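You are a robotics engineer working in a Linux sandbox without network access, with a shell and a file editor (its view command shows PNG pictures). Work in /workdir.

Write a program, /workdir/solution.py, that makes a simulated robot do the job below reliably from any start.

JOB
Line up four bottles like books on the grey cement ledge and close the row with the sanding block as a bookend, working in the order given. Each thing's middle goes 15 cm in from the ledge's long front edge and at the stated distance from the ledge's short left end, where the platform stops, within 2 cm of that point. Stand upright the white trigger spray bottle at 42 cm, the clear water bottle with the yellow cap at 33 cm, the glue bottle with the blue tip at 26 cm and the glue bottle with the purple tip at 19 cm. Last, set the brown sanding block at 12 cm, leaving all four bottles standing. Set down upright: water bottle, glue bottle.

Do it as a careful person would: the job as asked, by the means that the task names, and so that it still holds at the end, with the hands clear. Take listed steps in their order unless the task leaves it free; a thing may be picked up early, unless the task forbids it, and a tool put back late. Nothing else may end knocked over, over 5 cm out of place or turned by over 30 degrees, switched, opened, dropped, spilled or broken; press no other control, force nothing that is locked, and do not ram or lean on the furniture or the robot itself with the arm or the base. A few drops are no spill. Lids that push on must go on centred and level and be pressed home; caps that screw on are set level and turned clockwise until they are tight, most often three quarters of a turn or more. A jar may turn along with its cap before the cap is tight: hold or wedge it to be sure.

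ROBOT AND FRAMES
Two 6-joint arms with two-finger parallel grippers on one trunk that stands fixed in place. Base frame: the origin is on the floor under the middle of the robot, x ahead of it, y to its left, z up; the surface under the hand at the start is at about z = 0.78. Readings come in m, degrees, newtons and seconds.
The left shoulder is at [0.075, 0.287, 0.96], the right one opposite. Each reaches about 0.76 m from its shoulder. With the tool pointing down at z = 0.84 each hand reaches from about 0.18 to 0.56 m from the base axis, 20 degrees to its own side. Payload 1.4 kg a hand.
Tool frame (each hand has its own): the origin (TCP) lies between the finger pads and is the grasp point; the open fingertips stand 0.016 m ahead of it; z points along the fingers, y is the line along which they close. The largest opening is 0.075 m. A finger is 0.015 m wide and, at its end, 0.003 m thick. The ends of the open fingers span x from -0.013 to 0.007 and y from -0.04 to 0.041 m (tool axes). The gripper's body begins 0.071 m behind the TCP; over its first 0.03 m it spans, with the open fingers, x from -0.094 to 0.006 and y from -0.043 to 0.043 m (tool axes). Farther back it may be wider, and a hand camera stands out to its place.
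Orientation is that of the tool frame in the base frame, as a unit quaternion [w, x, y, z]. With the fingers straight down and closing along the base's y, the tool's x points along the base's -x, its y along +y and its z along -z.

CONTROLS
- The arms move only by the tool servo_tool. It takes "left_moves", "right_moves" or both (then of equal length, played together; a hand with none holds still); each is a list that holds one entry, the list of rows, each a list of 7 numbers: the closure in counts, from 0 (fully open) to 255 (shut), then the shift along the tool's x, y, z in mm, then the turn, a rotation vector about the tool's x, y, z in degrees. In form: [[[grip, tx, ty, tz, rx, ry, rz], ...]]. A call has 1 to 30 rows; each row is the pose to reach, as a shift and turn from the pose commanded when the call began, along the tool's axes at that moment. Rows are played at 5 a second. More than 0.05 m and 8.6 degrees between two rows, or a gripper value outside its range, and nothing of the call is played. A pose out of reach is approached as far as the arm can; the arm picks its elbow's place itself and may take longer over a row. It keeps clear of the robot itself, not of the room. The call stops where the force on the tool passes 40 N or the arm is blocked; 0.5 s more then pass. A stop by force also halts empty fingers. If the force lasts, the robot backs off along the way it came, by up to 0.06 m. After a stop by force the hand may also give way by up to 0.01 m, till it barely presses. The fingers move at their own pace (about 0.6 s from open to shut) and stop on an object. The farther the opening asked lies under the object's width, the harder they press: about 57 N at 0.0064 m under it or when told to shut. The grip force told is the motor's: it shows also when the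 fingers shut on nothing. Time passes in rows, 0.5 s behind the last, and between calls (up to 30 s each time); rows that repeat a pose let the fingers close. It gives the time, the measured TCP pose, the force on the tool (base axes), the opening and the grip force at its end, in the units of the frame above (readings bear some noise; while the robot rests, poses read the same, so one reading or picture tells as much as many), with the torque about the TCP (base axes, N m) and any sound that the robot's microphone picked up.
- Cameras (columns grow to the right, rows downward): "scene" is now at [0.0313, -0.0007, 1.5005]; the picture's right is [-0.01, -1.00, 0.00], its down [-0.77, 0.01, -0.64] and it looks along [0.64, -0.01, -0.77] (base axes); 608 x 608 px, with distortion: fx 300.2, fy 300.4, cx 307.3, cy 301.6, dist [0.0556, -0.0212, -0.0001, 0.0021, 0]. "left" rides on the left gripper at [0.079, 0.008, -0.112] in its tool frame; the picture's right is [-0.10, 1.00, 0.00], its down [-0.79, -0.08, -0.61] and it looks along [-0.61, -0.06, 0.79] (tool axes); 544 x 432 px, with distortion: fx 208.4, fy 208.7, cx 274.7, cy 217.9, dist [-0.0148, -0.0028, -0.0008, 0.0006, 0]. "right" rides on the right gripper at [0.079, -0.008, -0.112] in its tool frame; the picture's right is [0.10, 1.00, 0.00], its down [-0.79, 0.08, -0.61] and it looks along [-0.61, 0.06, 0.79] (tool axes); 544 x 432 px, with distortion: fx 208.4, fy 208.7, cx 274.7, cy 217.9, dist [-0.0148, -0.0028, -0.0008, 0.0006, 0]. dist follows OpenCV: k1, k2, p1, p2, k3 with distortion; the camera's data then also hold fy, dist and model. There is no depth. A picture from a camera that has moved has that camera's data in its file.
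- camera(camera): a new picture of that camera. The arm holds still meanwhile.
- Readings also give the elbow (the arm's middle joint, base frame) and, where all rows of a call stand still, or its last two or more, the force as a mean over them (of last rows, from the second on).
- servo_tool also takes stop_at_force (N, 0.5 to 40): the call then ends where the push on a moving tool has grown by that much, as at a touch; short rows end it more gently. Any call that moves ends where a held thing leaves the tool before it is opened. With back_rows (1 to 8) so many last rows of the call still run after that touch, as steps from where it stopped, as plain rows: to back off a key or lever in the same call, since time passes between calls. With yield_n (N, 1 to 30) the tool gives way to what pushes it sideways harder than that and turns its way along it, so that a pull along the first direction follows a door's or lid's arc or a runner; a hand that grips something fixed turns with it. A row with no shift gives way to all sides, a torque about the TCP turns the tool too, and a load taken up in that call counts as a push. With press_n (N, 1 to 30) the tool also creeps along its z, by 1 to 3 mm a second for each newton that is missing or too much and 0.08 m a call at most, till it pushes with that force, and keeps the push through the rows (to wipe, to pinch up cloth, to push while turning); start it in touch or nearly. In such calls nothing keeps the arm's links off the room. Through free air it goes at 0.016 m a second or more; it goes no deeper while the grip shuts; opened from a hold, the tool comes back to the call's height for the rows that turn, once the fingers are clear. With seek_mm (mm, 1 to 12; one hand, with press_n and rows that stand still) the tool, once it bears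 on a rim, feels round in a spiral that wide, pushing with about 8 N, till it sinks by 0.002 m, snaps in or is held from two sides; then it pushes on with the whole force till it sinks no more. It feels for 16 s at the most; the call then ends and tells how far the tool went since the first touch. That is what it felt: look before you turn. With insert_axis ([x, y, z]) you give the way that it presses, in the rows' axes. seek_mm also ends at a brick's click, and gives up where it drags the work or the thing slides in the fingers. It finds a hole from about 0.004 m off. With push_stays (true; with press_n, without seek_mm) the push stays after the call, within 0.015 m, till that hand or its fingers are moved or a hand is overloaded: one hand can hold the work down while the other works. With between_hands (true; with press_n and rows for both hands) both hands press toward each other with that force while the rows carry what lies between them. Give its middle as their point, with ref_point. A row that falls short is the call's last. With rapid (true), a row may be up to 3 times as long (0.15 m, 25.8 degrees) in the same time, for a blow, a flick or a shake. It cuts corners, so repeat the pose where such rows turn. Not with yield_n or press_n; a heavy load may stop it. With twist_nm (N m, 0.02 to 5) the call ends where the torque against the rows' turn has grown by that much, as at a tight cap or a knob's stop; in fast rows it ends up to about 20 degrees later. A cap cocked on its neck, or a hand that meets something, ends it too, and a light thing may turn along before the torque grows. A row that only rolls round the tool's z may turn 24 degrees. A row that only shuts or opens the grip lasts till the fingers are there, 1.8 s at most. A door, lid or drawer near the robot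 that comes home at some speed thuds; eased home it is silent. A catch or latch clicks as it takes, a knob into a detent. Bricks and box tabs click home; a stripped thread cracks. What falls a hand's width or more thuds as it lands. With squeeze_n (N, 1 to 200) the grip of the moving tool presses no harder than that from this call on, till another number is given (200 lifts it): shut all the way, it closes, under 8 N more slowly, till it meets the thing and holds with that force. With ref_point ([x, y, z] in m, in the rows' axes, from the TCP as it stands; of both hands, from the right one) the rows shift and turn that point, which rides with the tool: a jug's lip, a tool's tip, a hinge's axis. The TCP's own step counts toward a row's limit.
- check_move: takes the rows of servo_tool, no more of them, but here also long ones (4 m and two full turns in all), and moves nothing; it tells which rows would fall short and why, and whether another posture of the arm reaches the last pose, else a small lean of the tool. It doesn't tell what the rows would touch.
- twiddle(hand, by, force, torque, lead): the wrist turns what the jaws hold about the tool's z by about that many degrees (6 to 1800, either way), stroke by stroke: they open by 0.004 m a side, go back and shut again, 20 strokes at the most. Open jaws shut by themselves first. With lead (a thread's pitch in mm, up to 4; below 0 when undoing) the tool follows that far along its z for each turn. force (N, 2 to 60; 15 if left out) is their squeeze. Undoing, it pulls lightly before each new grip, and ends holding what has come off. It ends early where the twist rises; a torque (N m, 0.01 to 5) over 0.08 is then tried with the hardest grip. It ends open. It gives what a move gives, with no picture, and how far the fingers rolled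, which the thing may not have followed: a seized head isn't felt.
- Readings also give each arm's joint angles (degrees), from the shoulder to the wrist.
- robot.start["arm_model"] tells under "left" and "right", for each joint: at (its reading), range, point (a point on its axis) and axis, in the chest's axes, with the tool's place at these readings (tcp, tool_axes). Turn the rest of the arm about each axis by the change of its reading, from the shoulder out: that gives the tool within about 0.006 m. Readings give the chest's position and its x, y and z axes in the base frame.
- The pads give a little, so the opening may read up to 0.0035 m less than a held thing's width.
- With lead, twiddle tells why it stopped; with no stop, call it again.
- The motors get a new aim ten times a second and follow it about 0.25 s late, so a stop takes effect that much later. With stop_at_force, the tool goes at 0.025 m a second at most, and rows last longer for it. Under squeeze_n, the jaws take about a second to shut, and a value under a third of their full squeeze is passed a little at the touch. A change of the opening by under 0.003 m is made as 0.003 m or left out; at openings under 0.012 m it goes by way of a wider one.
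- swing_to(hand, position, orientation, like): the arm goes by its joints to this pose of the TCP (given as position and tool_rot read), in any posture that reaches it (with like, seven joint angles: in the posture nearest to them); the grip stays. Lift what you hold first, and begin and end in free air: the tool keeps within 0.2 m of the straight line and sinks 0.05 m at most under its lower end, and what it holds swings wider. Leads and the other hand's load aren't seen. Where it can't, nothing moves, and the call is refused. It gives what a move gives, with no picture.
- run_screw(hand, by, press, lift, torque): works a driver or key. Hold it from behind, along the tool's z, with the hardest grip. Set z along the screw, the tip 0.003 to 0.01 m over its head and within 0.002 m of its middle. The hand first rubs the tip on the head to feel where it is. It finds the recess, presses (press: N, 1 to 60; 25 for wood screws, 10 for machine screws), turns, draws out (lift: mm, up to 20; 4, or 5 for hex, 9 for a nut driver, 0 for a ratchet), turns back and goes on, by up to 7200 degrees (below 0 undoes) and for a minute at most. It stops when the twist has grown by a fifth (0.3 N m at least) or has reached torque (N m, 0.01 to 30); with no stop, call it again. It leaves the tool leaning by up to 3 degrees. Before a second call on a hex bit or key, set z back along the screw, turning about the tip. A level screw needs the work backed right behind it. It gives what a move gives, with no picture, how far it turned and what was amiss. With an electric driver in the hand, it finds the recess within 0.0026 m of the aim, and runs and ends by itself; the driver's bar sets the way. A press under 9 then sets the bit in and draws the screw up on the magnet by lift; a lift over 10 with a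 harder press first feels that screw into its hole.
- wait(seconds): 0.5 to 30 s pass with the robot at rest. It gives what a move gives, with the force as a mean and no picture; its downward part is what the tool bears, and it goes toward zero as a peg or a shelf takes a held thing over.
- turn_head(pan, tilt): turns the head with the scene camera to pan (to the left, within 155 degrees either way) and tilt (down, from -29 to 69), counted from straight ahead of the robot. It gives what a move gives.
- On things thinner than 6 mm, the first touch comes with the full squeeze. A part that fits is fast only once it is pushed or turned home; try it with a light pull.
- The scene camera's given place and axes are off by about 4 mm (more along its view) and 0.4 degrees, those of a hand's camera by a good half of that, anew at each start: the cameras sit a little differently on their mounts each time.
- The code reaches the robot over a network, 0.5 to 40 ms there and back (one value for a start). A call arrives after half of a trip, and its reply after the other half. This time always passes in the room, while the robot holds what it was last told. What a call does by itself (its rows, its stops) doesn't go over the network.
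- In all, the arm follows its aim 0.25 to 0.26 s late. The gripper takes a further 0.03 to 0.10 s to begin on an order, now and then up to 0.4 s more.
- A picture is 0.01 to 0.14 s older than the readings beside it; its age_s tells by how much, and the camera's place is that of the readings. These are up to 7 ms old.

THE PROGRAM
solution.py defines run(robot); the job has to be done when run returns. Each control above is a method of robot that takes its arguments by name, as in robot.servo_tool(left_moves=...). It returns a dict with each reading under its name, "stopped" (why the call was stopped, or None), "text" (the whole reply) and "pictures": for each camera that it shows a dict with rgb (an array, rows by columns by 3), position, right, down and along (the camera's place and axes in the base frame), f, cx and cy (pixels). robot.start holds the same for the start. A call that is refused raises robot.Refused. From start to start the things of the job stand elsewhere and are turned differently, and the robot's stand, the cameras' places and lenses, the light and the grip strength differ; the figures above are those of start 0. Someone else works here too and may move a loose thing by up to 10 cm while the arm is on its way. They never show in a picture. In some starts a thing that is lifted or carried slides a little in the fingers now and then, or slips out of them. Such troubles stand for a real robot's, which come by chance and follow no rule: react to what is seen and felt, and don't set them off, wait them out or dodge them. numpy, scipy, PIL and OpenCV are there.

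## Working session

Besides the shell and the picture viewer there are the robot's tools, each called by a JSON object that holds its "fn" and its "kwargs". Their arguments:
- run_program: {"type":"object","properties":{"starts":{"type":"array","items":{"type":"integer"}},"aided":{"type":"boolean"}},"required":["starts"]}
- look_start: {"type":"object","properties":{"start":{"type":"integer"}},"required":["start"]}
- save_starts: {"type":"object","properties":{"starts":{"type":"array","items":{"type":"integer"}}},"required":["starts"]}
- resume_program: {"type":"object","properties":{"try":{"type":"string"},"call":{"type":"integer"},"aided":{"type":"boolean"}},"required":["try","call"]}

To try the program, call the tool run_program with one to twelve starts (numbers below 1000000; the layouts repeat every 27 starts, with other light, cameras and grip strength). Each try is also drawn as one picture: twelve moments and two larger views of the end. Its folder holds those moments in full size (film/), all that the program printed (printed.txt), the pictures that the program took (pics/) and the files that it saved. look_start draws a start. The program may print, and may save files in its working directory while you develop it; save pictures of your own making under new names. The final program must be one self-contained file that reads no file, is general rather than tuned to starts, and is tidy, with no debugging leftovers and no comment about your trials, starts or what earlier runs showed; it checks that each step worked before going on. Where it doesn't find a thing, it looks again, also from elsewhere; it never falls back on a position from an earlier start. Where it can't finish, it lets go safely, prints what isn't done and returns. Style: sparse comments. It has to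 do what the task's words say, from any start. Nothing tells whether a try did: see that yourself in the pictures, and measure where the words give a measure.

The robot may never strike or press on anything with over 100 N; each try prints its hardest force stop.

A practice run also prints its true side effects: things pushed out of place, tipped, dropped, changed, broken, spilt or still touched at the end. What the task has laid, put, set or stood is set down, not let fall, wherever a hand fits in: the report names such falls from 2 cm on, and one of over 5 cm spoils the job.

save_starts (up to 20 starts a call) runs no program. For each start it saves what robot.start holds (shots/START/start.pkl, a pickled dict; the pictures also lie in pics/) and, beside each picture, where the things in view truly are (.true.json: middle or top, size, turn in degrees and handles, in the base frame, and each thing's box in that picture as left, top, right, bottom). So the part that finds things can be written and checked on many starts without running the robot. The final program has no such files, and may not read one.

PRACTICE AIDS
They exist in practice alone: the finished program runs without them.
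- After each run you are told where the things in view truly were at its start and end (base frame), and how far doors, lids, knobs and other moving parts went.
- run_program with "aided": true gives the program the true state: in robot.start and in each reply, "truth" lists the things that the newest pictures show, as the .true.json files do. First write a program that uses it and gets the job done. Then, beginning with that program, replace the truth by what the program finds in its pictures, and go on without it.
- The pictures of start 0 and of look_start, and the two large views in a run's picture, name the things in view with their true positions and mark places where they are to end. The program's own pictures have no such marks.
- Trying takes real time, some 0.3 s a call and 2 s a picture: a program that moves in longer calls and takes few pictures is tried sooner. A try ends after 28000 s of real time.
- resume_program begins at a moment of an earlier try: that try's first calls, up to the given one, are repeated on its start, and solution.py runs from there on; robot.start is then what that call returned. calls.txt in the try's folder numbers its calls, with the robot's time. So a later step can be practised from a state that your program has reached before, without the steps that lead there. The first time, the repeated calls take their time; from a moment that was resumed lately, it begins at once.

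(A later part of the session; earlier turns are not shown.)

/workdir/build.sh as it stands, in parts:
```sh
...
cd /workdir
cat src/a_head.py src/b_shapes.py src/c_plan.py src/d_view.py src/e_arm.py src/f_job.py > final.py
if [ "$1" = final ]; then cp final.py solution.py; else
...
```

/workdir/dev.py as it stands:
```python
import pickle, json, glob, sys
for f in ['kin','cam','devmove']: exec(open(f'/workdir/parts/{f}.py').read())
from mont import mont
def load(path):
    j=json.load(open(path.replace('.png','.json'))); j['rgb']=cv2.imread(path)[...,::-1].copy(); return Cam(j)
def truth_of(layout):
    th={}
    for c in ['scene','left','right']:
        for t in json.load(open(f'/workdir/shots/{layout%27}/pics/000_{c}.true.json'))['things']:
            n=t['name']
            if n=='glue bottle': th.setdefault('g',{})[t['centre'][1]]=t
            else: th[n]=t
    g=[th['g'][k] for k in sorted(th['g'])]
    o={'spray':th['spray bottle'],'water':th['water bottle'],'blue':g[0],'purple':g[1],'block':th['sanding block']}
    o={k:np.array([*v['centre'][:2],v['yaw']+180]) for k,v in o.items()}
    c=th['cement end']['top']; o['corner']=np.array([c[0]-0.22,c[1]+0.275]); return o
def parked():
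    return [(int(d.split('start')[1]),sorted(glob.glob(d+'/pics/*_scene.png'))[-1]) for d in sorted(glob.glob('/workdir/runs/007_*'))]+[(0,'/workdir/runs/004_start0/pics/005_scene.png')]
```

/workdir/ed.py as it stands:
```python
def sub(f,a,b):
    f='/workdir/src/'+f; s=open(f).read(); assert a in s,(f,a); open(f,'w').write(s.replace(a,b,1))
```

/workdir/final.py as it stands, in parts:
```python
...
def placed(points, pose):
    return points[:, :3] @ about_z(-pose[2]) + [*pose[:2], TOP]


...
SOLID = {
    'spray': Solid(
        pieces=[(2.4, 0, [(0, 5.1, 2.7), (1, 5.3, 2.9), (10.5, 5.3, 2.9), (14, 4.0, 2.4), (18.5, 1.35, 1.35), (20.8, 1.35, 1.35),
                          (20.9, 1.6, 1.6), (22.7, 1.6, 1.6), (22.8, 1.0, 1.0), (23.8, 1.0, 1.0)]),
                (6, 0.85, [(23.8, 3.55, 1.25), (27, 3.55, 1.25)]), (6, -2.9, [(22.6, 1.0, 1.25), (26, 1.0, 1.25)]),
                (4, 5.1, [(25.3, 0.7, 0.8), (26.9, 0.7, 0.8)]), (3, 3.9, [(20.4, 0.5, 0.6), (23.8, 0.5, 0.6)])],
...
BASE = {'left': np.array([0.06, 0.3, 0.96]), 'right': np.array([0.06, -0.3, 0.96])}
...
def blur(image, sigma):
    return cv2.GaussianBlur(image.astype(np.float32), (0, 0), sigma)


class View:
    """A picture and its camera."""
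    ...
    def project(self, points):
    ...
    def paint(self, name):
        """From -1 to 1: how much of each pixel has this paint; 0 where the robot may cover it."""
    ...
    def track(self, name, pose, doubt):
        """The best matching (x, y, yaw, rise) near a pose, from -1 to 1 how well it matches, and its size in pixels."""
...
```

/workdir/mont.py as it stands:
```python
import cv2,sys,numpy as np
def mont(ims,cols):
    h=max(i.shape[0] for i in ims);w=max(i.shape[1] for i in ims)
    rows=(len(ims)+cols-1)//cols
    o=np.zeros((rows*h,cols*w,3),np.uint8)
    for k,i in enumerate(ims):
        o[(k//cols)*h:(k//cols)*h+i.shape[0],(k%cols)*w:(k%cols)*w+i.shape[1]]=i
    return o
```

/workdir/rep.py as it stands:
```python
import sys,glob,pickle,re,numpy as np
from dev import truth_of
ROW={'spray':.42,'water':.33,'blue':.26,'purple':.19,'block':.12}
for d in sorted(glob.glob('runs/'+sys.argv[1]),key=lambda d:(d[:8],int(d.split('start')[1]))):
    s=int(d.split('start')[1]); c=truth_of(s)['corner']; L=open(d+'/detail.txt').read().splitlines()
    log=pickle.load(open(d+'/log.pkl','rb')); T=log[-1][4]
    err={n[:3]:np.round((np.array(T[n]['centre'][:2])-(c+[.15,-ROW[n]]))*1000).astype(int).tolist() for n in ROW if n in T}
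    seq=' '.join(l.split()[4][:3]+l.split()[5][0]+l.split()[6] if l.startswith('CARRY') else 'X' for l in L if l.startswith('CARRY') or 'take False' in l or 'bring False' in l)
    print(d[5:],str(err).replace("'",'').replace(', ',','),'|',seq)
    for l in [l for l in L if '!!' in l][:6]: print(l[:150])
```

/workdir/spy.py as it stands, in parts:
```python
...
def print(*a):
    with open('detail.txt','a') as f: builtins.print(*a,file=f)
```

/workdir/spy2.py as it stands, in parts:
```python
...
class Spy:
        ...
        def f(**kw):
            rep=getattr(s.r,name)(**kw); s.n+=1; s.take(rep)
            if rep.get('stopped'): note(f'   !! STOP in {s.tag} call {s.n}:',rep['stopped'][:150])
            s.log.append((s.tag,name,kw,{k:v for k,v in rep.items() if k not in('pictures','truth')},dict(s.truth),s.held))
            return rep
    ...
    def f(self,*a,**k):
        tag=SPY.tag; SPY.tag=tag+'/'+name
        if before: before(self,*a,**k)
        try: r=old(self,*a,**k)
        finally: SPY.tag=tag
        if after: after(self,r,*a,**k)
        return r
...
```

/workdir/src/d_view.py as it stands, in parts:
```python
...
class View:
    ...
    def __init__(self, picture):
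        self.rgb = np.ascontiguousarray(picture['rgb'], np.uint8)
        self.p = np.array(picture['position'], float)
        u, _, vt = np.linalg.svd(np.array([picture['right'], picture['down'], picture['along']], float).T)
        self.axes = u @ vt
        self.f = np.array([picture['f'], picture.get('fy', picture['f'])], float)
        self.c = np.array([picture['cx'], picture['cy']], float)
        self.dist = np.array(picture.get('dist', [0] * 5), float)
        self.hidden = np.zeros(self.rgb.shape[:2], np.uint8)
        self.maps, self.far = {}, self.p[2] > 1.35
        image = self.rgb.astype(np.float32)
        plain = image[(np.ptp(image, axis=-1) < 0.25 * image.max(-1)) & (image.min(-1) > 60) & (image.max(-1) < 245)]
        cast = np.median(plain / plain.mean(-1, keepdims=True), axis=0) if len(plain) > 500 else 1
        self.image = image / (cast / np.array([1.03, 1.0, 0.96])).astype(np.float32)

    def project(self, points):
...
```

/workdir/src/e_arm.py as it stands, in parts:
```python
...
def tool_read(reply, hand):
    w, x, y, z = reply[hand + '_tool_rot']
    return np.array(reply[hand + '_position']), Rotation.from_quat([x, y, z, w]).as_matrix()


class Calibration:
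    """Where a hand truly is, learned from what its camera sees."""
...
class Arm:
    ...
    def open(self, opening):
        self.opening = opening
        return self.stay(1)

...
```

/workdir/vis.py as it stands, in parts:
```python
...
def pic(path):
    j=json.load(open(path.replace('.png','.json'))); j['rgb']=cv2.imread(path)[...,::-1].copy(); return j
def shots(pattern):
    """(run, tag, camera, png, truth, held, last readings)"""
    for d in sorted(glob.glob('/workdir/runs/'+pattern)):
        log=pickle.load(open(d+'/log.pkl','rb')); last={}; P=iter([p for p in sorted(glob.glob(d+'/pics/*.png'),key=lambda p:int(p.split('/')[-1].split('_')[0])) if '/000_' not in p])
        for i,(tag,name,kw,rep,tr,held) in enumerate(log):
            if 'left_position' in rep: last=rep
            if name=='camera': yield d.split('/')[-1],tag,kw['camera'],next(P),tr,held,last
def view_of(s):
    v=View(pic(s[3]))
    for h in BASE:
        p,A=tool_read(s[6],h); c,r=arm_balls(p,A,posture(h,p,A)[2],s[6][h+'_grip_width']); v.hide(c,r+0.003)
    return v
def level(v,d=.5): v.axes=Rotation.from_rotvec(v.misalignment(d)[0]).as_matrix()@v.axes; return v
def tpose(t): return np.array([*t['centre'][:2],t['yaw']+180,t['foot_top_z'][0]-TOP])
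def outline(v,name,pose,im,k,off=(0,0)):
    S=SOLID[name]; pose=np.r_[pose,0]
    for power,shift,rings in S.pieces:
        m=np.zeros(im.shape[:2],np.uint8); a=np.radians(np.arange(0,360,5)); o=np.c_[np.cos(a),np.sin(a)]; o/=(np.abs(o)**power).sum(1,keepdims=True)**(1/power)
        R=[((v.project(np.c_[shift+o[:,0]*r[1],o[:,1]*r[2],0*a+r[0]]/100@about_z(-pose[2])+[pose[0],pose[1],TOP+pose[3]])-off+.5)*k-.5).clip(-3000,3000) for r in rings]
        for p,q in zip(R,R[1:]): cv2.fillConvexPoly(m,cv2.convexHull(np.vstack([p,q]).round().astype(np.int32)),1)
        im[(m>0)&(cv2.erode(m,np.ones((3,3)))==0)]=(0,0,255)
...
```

```bash
cd /workdir; python rep.py '016_*'; grep -h "believed" runs/016_*/detail.txt | cut -c1-130 | head -60 | awk '{$1=$1};1' | sed 's/bring True //' | head -56
```

```text
016_start1 {spr: [-1,1],wat: [-5,-1],blu: [-4,-4],pur: [-4,-7],blo: [-1,6]} | blol40 blul50 sprr82 sprl62 watr78 watl65 blul50 purl35 blol28
016_start2 {spr: [0,2],wat: [2,5],blu: [2,0],pur: [0,-6],blo: [2,2]} | blol40 blul65 sprr89 sprl62 watr65 blul50 purl65 X purl50 X purl50 X purl35 blol40
   !! STOP in /carry/bring call 182: stopped in row 7 (left hand): the held thing left the tool; the commanded pose is now the measured one
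   !! STOP in /carry/bring/bear call 203: stopped in row 3 (left hand): the held thing left the tool; the commanded pose is now the measured one
   !! STOP in /carry/bring call 221: stopped in row 7 (left hand): the held thing left the tool; the commanded pose is now the measured one
016_start3 {spr: [-5,-3],wat: [1,-4],blu: [1,0],pur: [2,-2],blo: [5,7]} | blol40 blur65 sprr82 sprr62 watr65 blul50 purl65 purl65 blol40
016_start5 {spr: [-5,4],wat: [0,2],blu: [-2,2],pur: [1,3],blo: [7,9]} | blul78 sprr89 sprr62 watr78 blul78 blul50 purl78 purl50 blol40 blol28
016_start6 {spr: [-3,3],wat: [6,0],blu: [-5,-5],pur: [-1,-6],blo: [-4,3]} | blul78 blol40 sprr82 sprr62 watr78 blul50 purl65 purl65 blol15 X blol15 X blol28
016_start7 {spr: [-8,-1],wat: [-2,1],blu: [-1,1],pur: [-1,-4],blo: [-2,6]} | blol40 blul65 sprr82 sprr62 watr65 blul50 purl65 purl50 blol40 X blol40
   !! block moved [-65, -4, 0] tilt 0 in /carry/travel call 206 t 362.1
width 0.0614 miss [2, 0, 3] true [376, 342] foot 0 yaw 122 tilt 1 believed [4, -3, -2]
width 0.0285 miss [2, 1, 4] true [530, 219] foot 0 yaw 45 tilt 0 believed [0, 1, 0]
width 0.0314 miss [-2, 0, 1] true [466, -148] foot 0 yaw 138 tilt 1 believed [4, 0, -3]
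width 0.0238 miss [0, -2, 2] true [437, -16] foot 0 yaw -180 tilt 1 believed [3, 3, 0]
width 0.0304 miss [1, 0, 3] true [591, 3] foot 0 yaw 105 tilt 0 believed [-1, -1, 0]
width 0.0306 miss [-1, 0, 0] true [436, 74] foot 0 yaw 105 tilt 0 believed [4, 3, 0]
width 0.0286 miss [-2, 0, 2] true [437, 141] foot 0 yaw 0 tilt 0 believed [3, 4, 0]
width 0.0288 miss [-1, -1, 0] true [437, 207] foot 0 yaw 170 tilt 1 believed [3, 3, 10]
width 0.0611 miss [-1, 1, 2] true [439, 291] foot 0 yaw 90 tilt 0 believed [1, 3, 0]
width 0.0612 miss [1, 2, 2] true [462, 290] foot 0 yaw 105 tilt 0 believed [2, -5, 0]
width 0.0289 miss [-2, 0, -1] true [522, 138] foot 0 yaw 95 tilt 0 believed [2, -2, -5]
width 0.0296 miss [1, 1, 3] true [490, -76] foot 0 yaw 120 tilt 1 believed [4, -6, 0]
width 0.0238 miss [-1, 1, 3] true [488, -65] foot -1 yaw 179 tilt 1 believed [6, -2, 1]
width 0.0303 miss [3, 1, 7] true [493, 29] foot 0 yaw -145 tilt 1 believed [1, -6, -5]
width 0.0286 miss [0, 0, 3] true [492, 94] foot 0 yaw 5 tilt 1 believed [2, -3, -5]
bring False width 0.0116 miss [0, 0, 0] true [592, 139] foot -1 yaw 75 tilt 3 believed [3, 4, -5]
bring False width 0.0 miss [0, 0, 0] true [588, 134] foot 0 yaw 77 tilt 0 believed [16, -5, -7]
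bring False width 0.0065 miss [0, 0, 0] true [581, 135] foot 0 yaw 75 tilt 1 believed [16, -4, -5]
width 0.0286 miss [0, -1, 0] true [491, 158] foot 0 yaw 6 tilt 0 believed [3, -2, -6]
width 0.0612 miss [1, -2, 8] true [492, 239] foot 0 yaw 91 tilt 3 believed [2, 1, -1]
width 0.0627 miss [0, 0, 0] true [466, 233] foot 0 yaw 94 tilt 1 believed [1, 8, -4]
width 0.0289 miss [0, 2, 3] true [491, 90] foot 0 yaw -175 tilt 1 believed [6, 2, -5]
width 0.0323 miss [2, 0, 8] true [492, -130] foot 0 yaw 145 tilt 1 believed [5, 4, 5]
width 0.0239 miss [-2, 0, -1] true [487, -117] foot 0 yaw -180 tilt 1 believed [10, 6, 0]
width 0.0304 miss [1, 2, 3] true [492, -27] foot 0 yaw -118 tilt 1 believed [5, 6, -2]
width 0.0289 miss [0, 1, 2] true [491, 45] foot 0 yaw -173 tilt 0 believed [6, 2, -7]
width 0.0285 miss [0, 1, 0] true [581, 107] foot 0 yaw 55 tilt 1 believed [6, 5, 5]
width 0.0281 miss [1, -1, 3] true [494, 113] foot 0 yaw -7 tilt 1 believed [3, -1, 7]
width 0.0612 miss [-1, -1, 1] true [495, 192] foot 0 yaw 91 tilt 0 believed [2, 4, -1]
width 0.0268 miss [1, 0, 4] true [570, 144] foot 0 yaw 65 tilt 1 believed [12, -1, -5]
width 0.0321 miss [0, 0, -1] true [543, -134] foot 0 yaw 153 tilt 1 believed [9, -1, -3]
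width 0.0238 miss [-1, 2, 5] true [536, -61] foot 0 yaw -180 tilt 0 believed [16, 1, 0]
width 0.0294 miss [1, 1, 4] true [539, 29] foot 0 yaw -60 tilt 1 believed [13, 1, 0]
width 0.0271 miss [0, 0, -1] true [545, 103] foot 0 yaw 6 tilt 0 believed [7, -5, -6]
width 0.0286 miss [-1, 0, 0] true [541, 97] foot 0 yaw 5 tilt 1 believed [11, 1, -5]
width 0.0271 miss [-1, 1, 3] true [628, 162] foot 0 yaw 70 tilt 1 believed [14, 1, 5]
width 0.0274 miss [0, 1, 1] true [541, 168] foot 0 yaw -4 tilt 0 believed [11, -5, 4]
width 0.0611 miss [-1, 1, 0] true [516, 285] foot 0 yaw 104 tilt 0 believed [6, 7, 1]
width 0.0612 miss [0, 0, 2] true [547, 244] foot 0 yaw 90 tilt 0 believed [5, 3, 0]
width 0.0289 miss [0, 0, 1] true [596, 212] foot 0 yaw 60 tilt 0 believed [3, 3, 0]
width 0.0614 miss [1, 2, 4] true [476, 339] foot 0 yaw 106 tilt 0 believed [3, -5, -1]
width 0.0299 miss [0, 1, 1] true [476, -116] foot 0 yaw 151 tilt 1 believed [3, -7, -1]
width 0.0239 miss [0, 1, 1] true [538, -12] foot 0 yaw -180 tilt 0 believed [1, -6, 0]
width 0.0304 miss [2, 0, 3] true [544, 76] foot 0 yaw 135 tilt 1 believed [-5, -4, 0]
width 0.0289 miss [-1, -1, 2] true [536, 140] foot 0 yaw 0 tilt 0 believed [3, 0, 0]
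width 0.0289 miss [-2, 0, -1] true [567, 234] foot 0 yaw 65 tilt 1 believed [2, 1, 10]
width 0.0286 miss [0, 1, 1] true [539, 209] foot 0 yaw -9 tilt 0 believed [0, -4, 9]
width 0.0611 miss [0, 0, 4] true [536, 288] foot 0 yaw 90 tilt 0 believed [3, 1, 0]
width 0.0614 miss [1, 1, 2] true [460, 290] foot 0 yaw 107 tilt 1 believed [3, -4, -2]
width 0.0288 miss [0, 1, -1] true [518, 138] foot 0 yaw 60 tilt 0 believed [5, -1, 0]
width 0.0304 miss [0, 0, 4] true [486, -137] foot 0 yaw 151 tilt 1 believed [7, -4, -1]
width 0.0239 miss [-1, -1, -1] true [484, -65] foot 0 yaw -180 tilt 1 believed [9, -1, 0]
width 0.0304 miss [0, 0, 3] true [488, 26] foot 0 yaw 30 tilt 0 believed [5, -2, 0]
width 0.0288 miss [0, 0, 3] true [488, 95] foot 0 yaw 0 tilt 1 believed [5, -3, 0]
width 0.0285 miss [1, 0, 2] true [577, 159] foot 0 yaw 55 tilt 0 believed [6, -2, 5]
width 0.0288 miss [0, -1, 1] true [488, 160] foot 0 yaw -4 tilt 0 believed [5, -3, 4]
```

View /workdir/runs/016_start3/film.png

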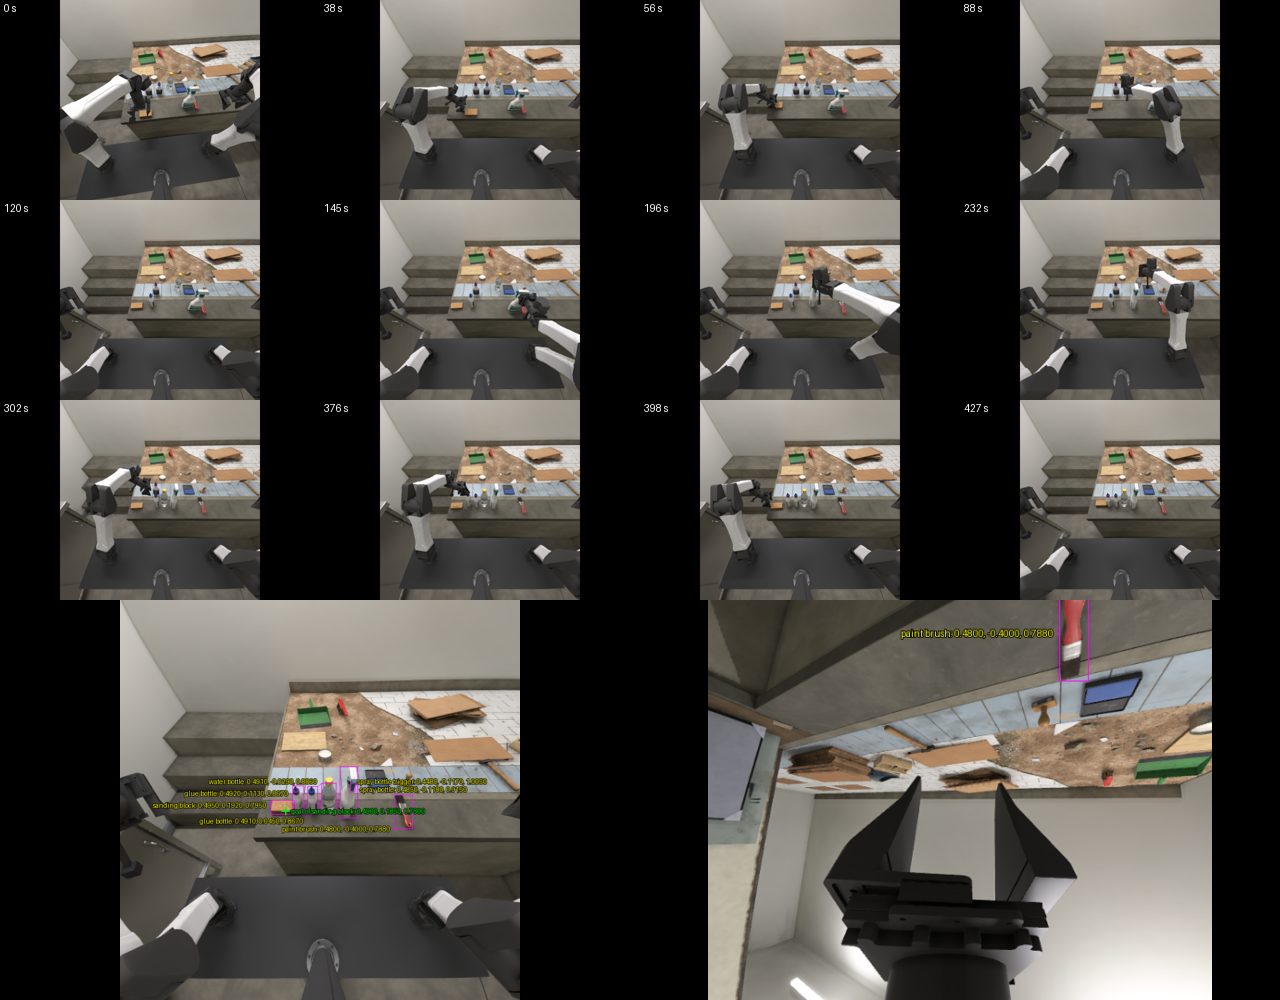

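```bash
cd /workdir; awk '/CARRY.*purple/{c=1} c' runs/016_start2/detail.txt | cut -c1-175 | head -42; echo; awk '/CARRY.*block/{c++} c>1' runs/016_start6/detail.txt | grep -v survey| cut -c1-150 | head -16;  python - <<'E'
import pickle,numpy as np
log=pickle.load(open('/workdir/runs/016_start2/log.pkl','rb'))
for i in list(range(174,186))+list(range(199,205))+list(range(216,224)):
    l=log[i]; t=l[4]['purple']
    print(i+1,l[0][6:],l[3].get('time_s'),l[3].get('left_position'),l[3].get('left_grip_width'),l[3].get('left_finger_force'),t['centre'],t['tilt'],l[3].get('heard'))
E
```

```text
CARRY call 165 t280 purple left 65 turn 45 [632, 97] -40 -> [584, 156] -75 cost 0.6
  aim [0, 0, 0] n 33 miss [0, 0, -1] errs [-0.4, -0.2, -0.1, -0.6, 1.0, 1.4] [-1, -2]
  aim [0, 0, 0] n 36 miss [0, 0, -1] errs [-0.4, -0.2, 0.0, -0.7, 0.9, 1.4] [-1, -2]
  take True width 0.0289 miss [1, -1, 0] true [630, 100] foot 0 yaw 90 tilt 0
  bear True 2.8 miss [0, -1, 0] true [629, 100] foot 15 yaw 90 tilt 1
   !! STOP in /carry/bring call 182: stopped in row 7 (left hand): the held thing left the tool; the commanded pose is now the measured one
  bring False width 0.0116 miss [0, 0, 0] true [592, 139] foot -1 yaw 75 tilt 3 believed [3, 4, -5]
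  left at true [590, 136] foot 0 yaw 75 tilt 0
survey t312 {'spray': [4, -4, -2], 'water': [2, -4, -5], 'blue': [3, -3, -5], 'purple': [3, -4, -5], 'block': [2, -2, 0]} err {'spray': 0, 'water': 3, 'blue': 2}
CARRY call 186 t312 purple left 50 turn 105 [593, 132] -5 -> [494, 156] -75 cost 2.0
  aim [0, 0, -1] n 40 miss [1, -1, 0] errs [-0.4, -0.3, 0.0, -0.7, 1.0, 1.3] [-1, -1]
  aim [0, 2, 0] n 43 miss [0, -1, -2] errs [-0.4, -0.3, 0.0, -0.7, 1.1, 1.3] [-1, -1]
  take True width 0.0286 miss [0, -1, -1] true [590, 135] foot 0 yaw 75 tilt 0
   !! STOP in /carry/bring/bear call 203: stopped in row 3 (left hand): the held thing left the tool; the commanded pose is now the measured one
  bear False 0.0 miss [0, 0, 0] true [588, 134] foot 0 yaw 77 tilt 0
  bring False width 0.0 miss [0, 0, 0] true [588, 134] foot 0 yaw 77 tilt 0 believed [16, -5, -7]
  left at true [589, 134] foot 0 yaw 77 tilt 0
survey t343 {'spray': [4, -5, -2], 'water': [2, -4, -5], 'blue': [3, -2, -5], 'purple': [3, -4, -7], 'block': [2, -2, 0]} err {'spray': 1, 'water': 3, 'blue': 2}
CARRY call 207 t343 purple left 50 turn 105 [593, 132] -5 -> [494, 156] -75 cost 2.0
  aim [0, 1, 0] n 47 miss [0, 1, -2] errs [-0.4, -0.3, 0.0, -0.6, 1.1, 1.3] [-1, -2]
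  aim [0, 1, 0] n 50 miss [-2, 1, -1] errs [-0.5, -0.3, 0.1, -0.8, 1.1, 1.3] [-1, -2]
  take True width 0.0286 miss [0, 1, 0] true [589, 133] foot 0 yaw 76 tilt 0
   !! STOP in /carry/bring call 221: stopped in row 7 (left hand): the held thing left the tool; the commanded pose is now the measured one
  bring False width 0.0065 miss [0, 0, 0] true [581, 135] foot 0 yaw 75 tilt 1 believed [16, -4, -5]
  left at true [581, 137] foot 0 yaw 75 tilt 0
survey t368 {'spray': [4, -5, -2], 'water': [2, -3, -5], 'blue': [3, -2, -5], 'purple': [3, -3, -5], 'block': [1, -2, 0]} err {'spray': 1, 'water': 4, 'blue': 2}
CARRY call 225 t368 purple left 35 turn 105 [584, 134] -5 -> [494, 156] -75 cost 1.6
  aim [0, 0, 0] n 52 miss [1, 0, 0] errs [-0.5, -0.3, 0.2, -0.9, 1.1, 1.3] [0, -1]
  aim [0, 1, 0] n 52 miss [-2, 0, -1] errs [-0.5, -0.4, 0.2, -1.0, 1.2, 1.3] [0, -1]
  take True width 0.0286 miss [0, 1, -1] true [581, 137] foot 0 yaw 75 tilt 0
  bear True 3.2 miss [0, 0, 0] true [582, 137] foot 16 yaw 75 tilt 0
  bring True width 0.0286 miss [0, -1, 0] true [491, 158] foot 0 yaw 6 tilt 0 believed [3, -2, -6]
  left at true [490, 159] foot 0 yaw 6 tilt 0
survey t408 {'spray': [4, -5, -2], 'water': [2, -4, -5], 'blue': [3, -3, -5], 'purple': [3, -4, -6], 'block': [2, -2, 0]} err {'spray': 1, 'water': 3, 'blue': 1, 'purple': 2}
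CARRY call 250 t408 block left 40 turn 0 [463, 288] -75 -> [494, 240] -90 cost 1.6
  aim [1, 1, -1] n 51 miss [0, 0, 0] errs [-0.3, -0.4, 0.3, -0.9, 0.9, 1.3] [0, -2]
  aim [1, 0, -1] n 51 miss [0, 0, 0] errs [-0.2, -0.4, 0.3, -0.8, 0.8, 1.3] [-1, -2]
  take True width 0.0609 miss [-1, 1, -1] true [460, 289] foot 0 yaw 105 tilt 0
  bear True 1.2 miss [2, 0, 1] true [463, 289] foot 17 yaw 105 tilt 1
  bring True width 0.0612 miss [1, -2, 8] true [492, 239] foot 0 yaw 91 tilt 3 believed [2, 1, -1]
  left at true [492, 237] foot 0 yaw 91 tilt 0
survey t442 {'spray': [4, -5, -2], 'water': [2, -4, -5], 'blue': [2, -3, -5], 'purple': [3, -4, -6], 'block': [5, -2, 0]} err {'spray': 1, 'water': 3, 'blue': 1, 'purple': 2, 

CARRY call 219 t366 block left 15 turn 0 [473, 336] -75 -> [539, 289] -90 cost 3.6
  aim [-3, 10, -9] n 35 miss [2, -1, 0] errs [-0.6, -1.1, 1.2, -2.3, 1.4, -1.5] [-4, -5]
  take False width 0.0746 miss [2, -1, 0] true [476, 339] foot 0 yaw 106 tilt 0
  left at true [476, 339] foot 0 yaw 106 tilt 0
CARRY call 229 t382 block left 15 turn 0 [473, 336] -75 -> [539, 289] -90 cost 3.6
  aim [-3, 10, -9] n 37 miss [0, 1, 0] errs [-0.5, -1.2, 1.3, -2.3, 1.3, -1.5] [-4, -5]
  aim None n 38 miss [0, 1, 0] errs [-0.5, -1.2, 1.4, -2.4, 1.2, -1.5] [-4, -5]
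  take False width 0.0746 miss [0, 1, 0] true [476, 339] foot 0 yaw 106 tilt 0
  left at true [476, 339] foot 0 yaw 106 tilt 0
CARRY call 242 t401 block left 28 turn 0 [473, 336] -75 -> [539, 289] -90 cost 5.5
  aim [0, 12, -14] n 40 miss [1, 0, -1] errs [-0.5, -1.3, 1.4, -2.3, 1.2, -1.5] [-4, -5]
  aim [1, 1, -2] n 42 miss [0, 0, 1] errs [-0.4, -1.5, 1.5, -2.3, 1.2, -1.5] [-3, -6]
  take True width 0.0611 miss [0, 0, 0] true [474, 338] foot 0 yaw 106 tilt 0
  bear True 1.0 miss [1, 0, 2] true [475, 338] foot 18 yaw 106 tilt 0
  bring True width 0.0611 miss [0, 0, 4] true [536, 288] foot 0 yaw 90 tilt 0 believed [3, 1, 0]
  left at true [536, 288] foot 0 yaw 90 tilt 0
175 /take 295.0 [0.6319, 0.1005, 0.9197] 0.0537 0.0 [0.63, 0.1, 0.867] 0 None
176 /take 295.9 [0.6324, 0.0999, 0.9203] 0.0289 53.7 [0.63, 0.1, 0.868] 0 None
177 /bring 298.0 [0.6302, 0.1001, 0.9281] 0.0289 53.9 [0.626, 0.1, 0.873] 2 None
178 /bring/bear 299.1 [0.634, 0.0997, 0.9345] 0.0289 53.7 [0.631, 0.099, 0.88] 0 None
179 /bring/bear 300.2 [0.6333, 0.0995, 0.9354] 0.0289 53.9 [0.63, 0.099, 0.88] 0 None
180 /bring/bear/settle 301.1 [0.633, 0.0997, 0.9355] 0.0289 54.0 [0.63, 0.099, 0.881] 0 None
181 /bring/bear/settle 302.1 [0.6319, 0.0998, 0.9368] 0.0289 54.1 [0.629, 0.1, 0.882] 1 None
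182 /bring 304.4 [0.5948, 0.1464, 0.9501] 0.0116 54.1 [0.592, 0.139, 0.868] 3 None
183  305.6 [0.5963, 0.1466, 0.9504] 0.0544 0.1 [0.59, 0.136, 0.867] 0 None
184  307.6 [0.5684, 0.2046, 0.972] 0.0544 0.1 [0.59, 0.136, 0.867] 0 None
185 /travel 311.9 [0.2501, 0.4503, 1.119] 0.0544 0.1 [0.59, 0.136, 0.867] 0 None
186 y None None None None [0.59, 0.136, 0.867] 0 None
200 /take 330.5 [0.5923, 0.1372, 0.92] 0.0286 53.7 [0.59, 0.135, 0.868] 0 None
201 /bring 332.6 [0.5898, 0.1377, 0.9312] 0.0286 53.9 [0.586, 0.136, 0.877] 2 None
202 /bring/bear 333.7 [0.5912, 0.138, 0.9341] 0.0286 54.2 [0.587, 0.136, 0.88] 1 None
203 /bring/bear 335.5 [0.6034, 0.1336, 0.9582] 0.0 42.0 [0.588, 0.134, 0.868] 0 None
204  336.7 [0.6035, 0.1336, 0.9606] 0.0541 0.1 [0.589, 0.134, 0.868] 0 None
205  338.7 [0.5485, 0.1375, 0.9993] 0.0541 0.0 [0.589, 0.134, 0.868] 0 None
217 /take/aim None None None None [0.589, 0.134, 0.868] 0 None
218 /take 356.3 [0.5694, 0.1384, 0.9394] 0.0541 0.0 [0.589, 0.134, 0.868] 0 None
219 /take 357.9 [0.5903, 0.1367, 0.9203] 0.0541 0.0 [0.589, 0.134, 0.868] 0 None
220 /take 358.8 [0.5911, 0.1365, 0.9212] 0.0286 53.8 [0.589, 0.133, 0.868] 0 None
221 /bring 360.9 [0.5964, 0.1352, 0.95] 0.0065 53.7 [0.581, 0.135, 0.868] 1 None
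222  362.2 [0.5967, 0.1357, 0.9515] 0.0541 0.0 [0.581, 0.137, 0.868] 0 None
223  364.1 [0.5426, 0.1389, 0.9916] 0.0541 0.0 [0.581, 0.137, 0.868] 0 None
224 /travel 367.9 [0.2508, 0.4516, 1.1174] 0.0541 0.1 [0.581, 0.137, 0.868] 0 None
```

```bash
cd /workdir; cat > t23.py <<'E'
from vis import *
d='runs/016_start6'
st=pickle.load(open(f"shots/6/start.pkl",'rb'))
cal={h:Calibration(h,*tool_read(st,h),View(st['pictures'][h])) for h in BASE}
log=pickle.load(open(d+'/log.pkl','rb')); idx=[i for i,l in enumerate(log) if l[1]=='camera']; ims=[]
for i,s in zip(idx,shots(d[5:])):
    if s[2]!='left': continue
    v=cal[s[2]].level(View(pic(s[3])),s[6][s[2]+'_grip_width'])
    if i<219 or len(ims)>=6: continue
    t=tpose(s[4]['block']); p,q,sz=v.track('block',t[:3],[0.012,0.012,3,0.008]); print(i,np.round((p-t)*[1000,1000,1,1000]),round(q,2),int(sz))
    if len(ims)==0 or i>232:
        im=v.rgb[...,::-1].copy(); outline(v,'block',p,im,1); m=((v.paint('cork')+1)*127).astype(np.uint8)
        ims+=[cv2.rotate(im,cv2.ROTATE_180),cv2.rotate(np.dstack([m]*3),cv2.ROTATE_180)]
cv2.imwrite('v/a.png',mont(ims[0::2]+ims[1::2],3))
E
python t23.py
```

```text
224 [-12.  43.   0.  14.] 0.83 12403
232 [ 4. 11. -0. 11.] 0.97 7862
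237 [-3. 31.  3. 12.] 0.9 12101
248 [ 5.  9.  1. 10.] 0.97 8363
```

View /workdir/v/a.png

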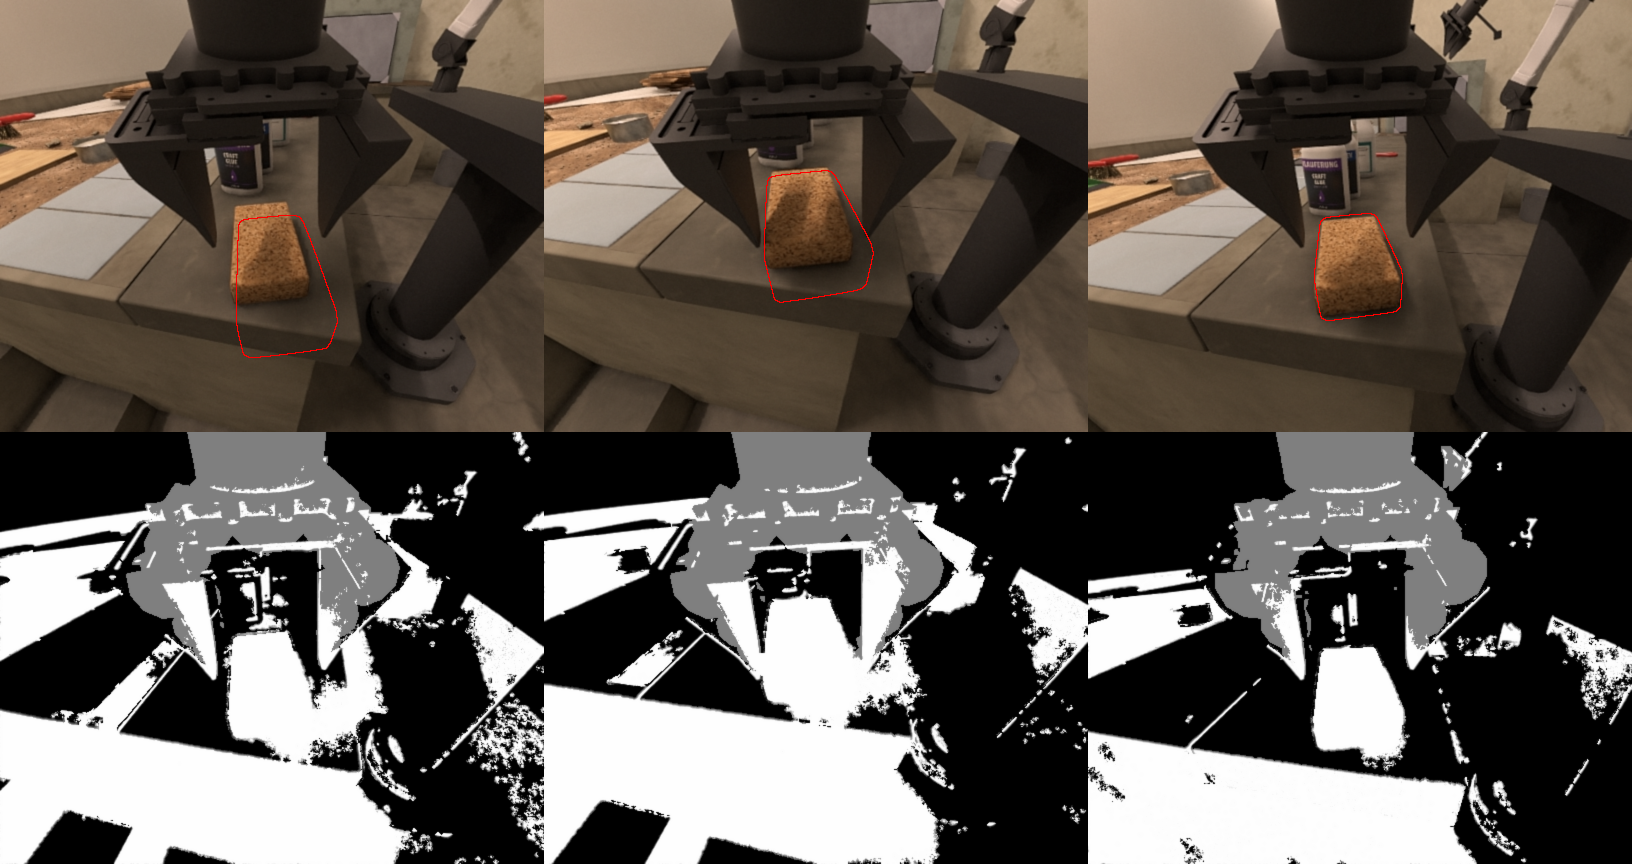

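```bash
cd /workdir; cat > t24.py <<'E'
from vis import *
def wb(rgb,n):
    im=rgb[::3,::3].astype(np.float32).reshape(-1,3); im=im[(im.min(-1)>40)&(im.max(-1)<245)]; cast=np.ones(3)
    for _ in range(n):
        c=im/cast; plain=im[np.ptp(c,axis=-1)<0.25*c.max(-1)]
        if len(plain)>50: cast=np.median(plain/plain.mean(-1,keepdims=True),axis=0)
    return rgb/(cast/np.array([1.03,1,.96]))
def meas(im):
    h,s,v=cv2.split(cv2.cvtColor(blur(im,0.6),cv2.COLOR_RGB2HSV)); return s*v*np.cos(np.radians(h-30))/(v+5)
for d in sorted(glob.glob('runs/01[2346]_*')):
    L=int(d.split('start')[1])%27; st=pickle.load(open(f"shots/{L}/start.pkl",'rb'))
    car=[(int(l.split()[2]),l.split()[4]) for l in open(d+'/detail.txt') if l.startswith('CARRY')] if glob.glob(d+'/detail.txt') else []
    if not any(n=='block' for _,n in car): continue
    log=pickle.load(open(d+'/log.pkl','rb')); idx=[i for i,l in enumerate(log) if l[1]=='camera']; R={}
    cal=Calibration('left',*tool_read(st,'left'),View(st['pictures']['left']))
    for i,s in zip(idx,shots(d[5:])):
        c=[n for k,n in car if k<=i]
        if s[2]=='left': v=cal.level(View(pic(s[3])),s[6]['left_grip_width'])
        elif s[2]=='scene' and 'survey' in s[1]: v=view_of(s)
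        else: continue
        if s[2]=='left' and c[-1:]!=['block']: continue
        t=tpose(s[4]['block']); m=np.zeros(v.rgb.shape[:2],np.uint8)
        cv2.fillConvexPoly(m,cv2.convexHull(v.project(placed(SOLID['block'].skin[:3000],t)).astype(np.int32)),1)
        k=21 if s[2]=='left' else 7
        ins=cv2.erode(m,np.ones((k,k)))>0; out=(cv2.dilate(m,np.ones((3*k,3*k)))>0)&(cv2.dilate(m,np.ones((k+4,k+4)))==0)&(v.hidden==0)
        R.setdefault(s[2],[]).append([f(meas(im)) for im in (v.image,wb(v.rgb,4)) for f in (lambda a:np.percentile(a[ins],10),lambda a:np.percentile(a[out],80))])
    print(d[5:],*[f"{k}: in {np.min(r,0)[[0,2]].round(2)} out {np.max(r,0)[[1,3]].round(2)}" for k,r in R.items()])
E
python t24.py
```

```text
012_start0 scene: in [0.11 0.11] out [0.15 0.14] left: in [0.41 0.41] out [0.13 0.13]
014_start1 scene: in [0.43 0.43] out [0.2 0.2] left: in [0.39 0.4 ] out [0.1  0.11]
014_start4 scene: in [0.39 0.39] out [0.18 0.18] left: in [0.43 0.43] out [0.14 0.14]
014_start6 scene: in [0.41 0.41] out [0.19 0.19] left: in [0.49 0.42] out [0.22 0.13]
016_start1 scene: in [0.4 0.4] out [0.19 0.19] left: in [0.41 0.4 ] out [0.11 0.13]
016_start2 scene: in [0.41 0.42] out [0.13 0.14] left: in [0.41 0.41] out [0.13 0.13]
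016_start3 scene: in [0.4 0.4] out [0.17 0.17] left: in [0.39 0.38] out [0.14 0.13]
016_start5 scene: in [0.4  0.39] out [0.17 0.17] left: in [0.4  0.38] out [0.16 0.14]
016_start6 scene: in [0.41 0.4 ] out [0.19 0.19] left: in [0.5  0.41] out [0.29 0.15]
016_start7 scene: in [0.41 0.41] out [0.21 0.21] left: in [0.42 0.4 ] out [0.17 0.15]
```

```bash
cd /workdir; python - <<'E'
from ed import sub
sub('d_view.py',"""        image = self.rgb.astype(np.float32)
        plain = image[(np.ptp(image, axis=-1) < 0.25 * image.max(-1)) & (image.min(-1) > 60) & (image.max(-1) < 245)]
        cast = np.median(plain / plain.mean(-1, keepdims=True), axis=0) if len(plain) > 500 else 1
        self.image = image / (cast / np.array([1.03, 1.0, 0.96])).astype(np.float32)
""","""        colours = self.rgb[::3, ::3].reshape(-1, 3).astype(float)
        colours, cast = colours[(colours.min(-1) > 40) & (colours.max(-1) < 245)], np.ones(3)
        for _ in range(4):
            plain = colours[np.ptp(colours / cast, axis=-1) < 0.25 * (colours / cast).max(-1)]
            if len(plain) > 50:
                cast = np.median(plain / plain.mean(-1, keepdims=True), axis=0)
        self.image = (self.rgb * [1.03, 1.0, 0.96] / cast).astype(np.float32)
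""")
E
cat > slide.py <<'E'
import sys,glob,pickle,numpy as np
for d in sorted(glob.glob('runs/'+sys.argv[1])):
    log=pickle.load(open(d+'/log.pkl','rb')); cur=None; out=[]
    for i,(tag,name,kw,rep,T,held) in enumerate(log):
        if name!='servo_tool': continue
        h=list(kw)[0].split('_')[0]
        if 'bring' in tag and held:
            if cur is None: cur=[held,i,[],[],[]]; z0=prev[h+'_position'][2]
            if not rep['stopped']:
                t=T[held]; H={'spray':.135,'water':.1065,'block':.015}.get(held,.0875)
                cur[2].append(round((t['centre'][2]-.78-H-(rep[h+'_position'][2]-z0))*1000)); cur[3].append(round((t['foot_top_z'][0]-.78)*1000)); cur[4].append(t['tilt'])
        elif cur: out.append(cur); cur=None
        prev=rep
    bad=[c for c in out if c[2] and (min(c[2])<-int(sys.argv[2]) or max(c[4])>3)]
    print(d[5:],[min(c[2]) for c in out if c[2]])
    for c in bad: print('   ',*c)
E
python slide.py '01[246]_*' 4 | cut -c1-200
```

```text
012_start0 [-5, -3, -3, -3, -1, -7, -1]
    spray 18 [-4, -4, -5, -4, -5, 0, -1, -1, 2] [4, 7, 11, 12, 11, 16, 15, 0, 0] [2, 1, 1, 0, 0, 1, 1, 1, 1]
    purple 142 [-2, -2, -2, -2, -2, -7, -7, -6, -6, -5] [8, 13, 15, 16, 16, 17, 16, 14, 0, 0] [1, 1, 1, 1, 0, 1, 1, 0, 0, 0]
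012_start1 []
014_start1 [-2, -7]
    blue 104 [-2, -1, -2, -6, -7, -7, -6, -7, -6] [5, 9, 11, 18, 17, 17, 16, 1, 0] [2, 1, 1, 1, 1, 1, 1, 1, 1]
014_start4 [-2, -2, -5, -4, -2, -2, 0]
    spray 129 [-5, -4, -5, 0, 0, 0, 2] [3, 5, 10, 15, 13, 2, 0] [1, 1, 1, 1, 0, 0, 0]
014_start5 [-4]
014_start6 [-2, -2]
016_start1 [-3, -8, -3, -5, -3, -3, -6, -1, -1]
    blue 50 [-2, -1, -1, -8, -8, -7, -7, -7] [4, 10, 13, 18, 16, 16, 0, 0] [2, 1, 1, 1, 0, 1, 1, 0]
    spray 104 [-4, -3, -4, -4, -4, -5, -5, 0, 1, 0, 2] [5, 8, 14, 17, 8, 7, 7, 19, 16, 0, 0] [2, 1, 1, 1, 1, 1, 1, 1, 1, 1, 1]
    blue 186 [-1, -1, -6, -5, -4] [12, 16, 18, 5, 0] [1, 0, 0, 1, 0]
016_start2 [-1, -3, -4, -4, -7, -5, -3, -2, -2, -5]
    water 131 [-3, -2, -2, -3, -2, -7, -7, -6, -5] [3, 5, 7, 12, 23, 17, 13, 0, 0] [2, 2, 2, 1, 1, 0, 0, 0, 1]
    blue 155 [-1, -1, -1, -5, -4, -3] [9, 11, 14, 15, 2, 0] [1, 1, 1, 1, 1, 1]
    block 261 [-1, 0, -5, -5, -5, -4] [14, 17, 11, 9, 0, 0] [0, 1, 4, 4, 3, 3]
016_start3 [-1, -4, -7, -2, -5, -3, -2, -2, -1]
    spray 80 [-4, -3, -3, -3, -3, -3, -7, -7, -7, -7, -7, -5] [3, 8, 12, 15, 16, 11, 12, 11, 11, 13, 0, 0] [0, 1, 1, 2, 2, 1, 1, 0, 0, 1, 1, 1]
    water 141 [-2, -3, -2, -2, -2, 0, -4, -5, -5, -5, -4, -4] [3, 11, 16, 17, 14, 22, 18, 18, 18, 14, 0, 0] [2, 2, 1, 0, 0, 2, 1, 1, 1, 1, 1, 1]
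016_start5 [-4, -6, -8, -5, -3, -2, -3, -3, -1, -2]
    spray 50 [-5, -6, -6, -6, -6, 1, 1, 1, 2, 5] [2, 4, 8, 10, 12, 20, 18, 16, 2, 0] [2, 2, 1, 1, 1, 1, 1, 1, 1, 1]
    spray 77 [-3, -3, -3, -3, -3, -7, -8, -4] [8, 6, 6, 7, 10, 12, 0, 0] [1, 2, 2, 2, 1, 1, 1, 0]
    water 105 [-3, -4, -4, -5, -3, 3, 4, 4, 4, 5] [5, 7, 8, 10, 4, 19, 18, 12, 0, 0] [1, 1, 1, 1, 1, 1, 1, 2, 1, 1]
016_start6 [-3, -3, -3, -5, -4, -7, -5, -11, -1]
    spray 97 [-2, -2, -3, -2, -3, -2, -2, -2, -4, -5, -5, -4, -4, -2] [6, 12, 13, 14, 17, 21, 20, 17, 24, 22, 19, 17, 0, 0] [2, 1, 1, 1, 0, 1, 0, 0, 1, 1, 0, 0, 1, 0]
    blue 158 [-2, -1, -1, -2, -1, -7, -6, -5] [8, 12, 18, 18, 16, 15, 3, 0] [2, 1, 0, 0, 0, 1, 0, 0]
    purple 182 [-2, -2, -1, -2, -1, -5, -5, -3] [1, 9, 16, 19, 17, 19, 8, 0] [2, 1, 0, 1, 1, 1, 1, 1]
    purple 209 [-2, -1, -11, -10, -9, -9] [13, 16, 11, 18, 6, 0] [1, 1, 1, 0, 1, 0]
016_start7 [-2, -3, -6, -2, -6, -7, -6, -4, -2]
    spray 72 [-2, -3, -2, -3, -5, -6, -5, -5] [2, 6, 9, 14, 19, 14, 0, 0] [1, 1, 1, 1, 2, 2, 2, 1]
    water 122 [-1, -1, -1, 1, -6, -6, -6, -5] [5, 11, 14, 27, 18, 16, 2, 0] [2, 1, 1, 0, 0, 1, 0, 0]
    blue 146 [-1, -1, 0, -7, -6, -6, -6] [11, 14, 17, 14, 15, 2, 0] [1, 1, 1, 0, 1, 1, 1]
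    purple 169 [-2, -1, -2, -2, -1, -1, -6, -6, -6, -6, -5] [7, 9, 11, 18, 19, 16, 22, 22, 18, 2, 0] [1, 1, 1, 0, 0, 1, 0, 1, 1, 0, 0]
```

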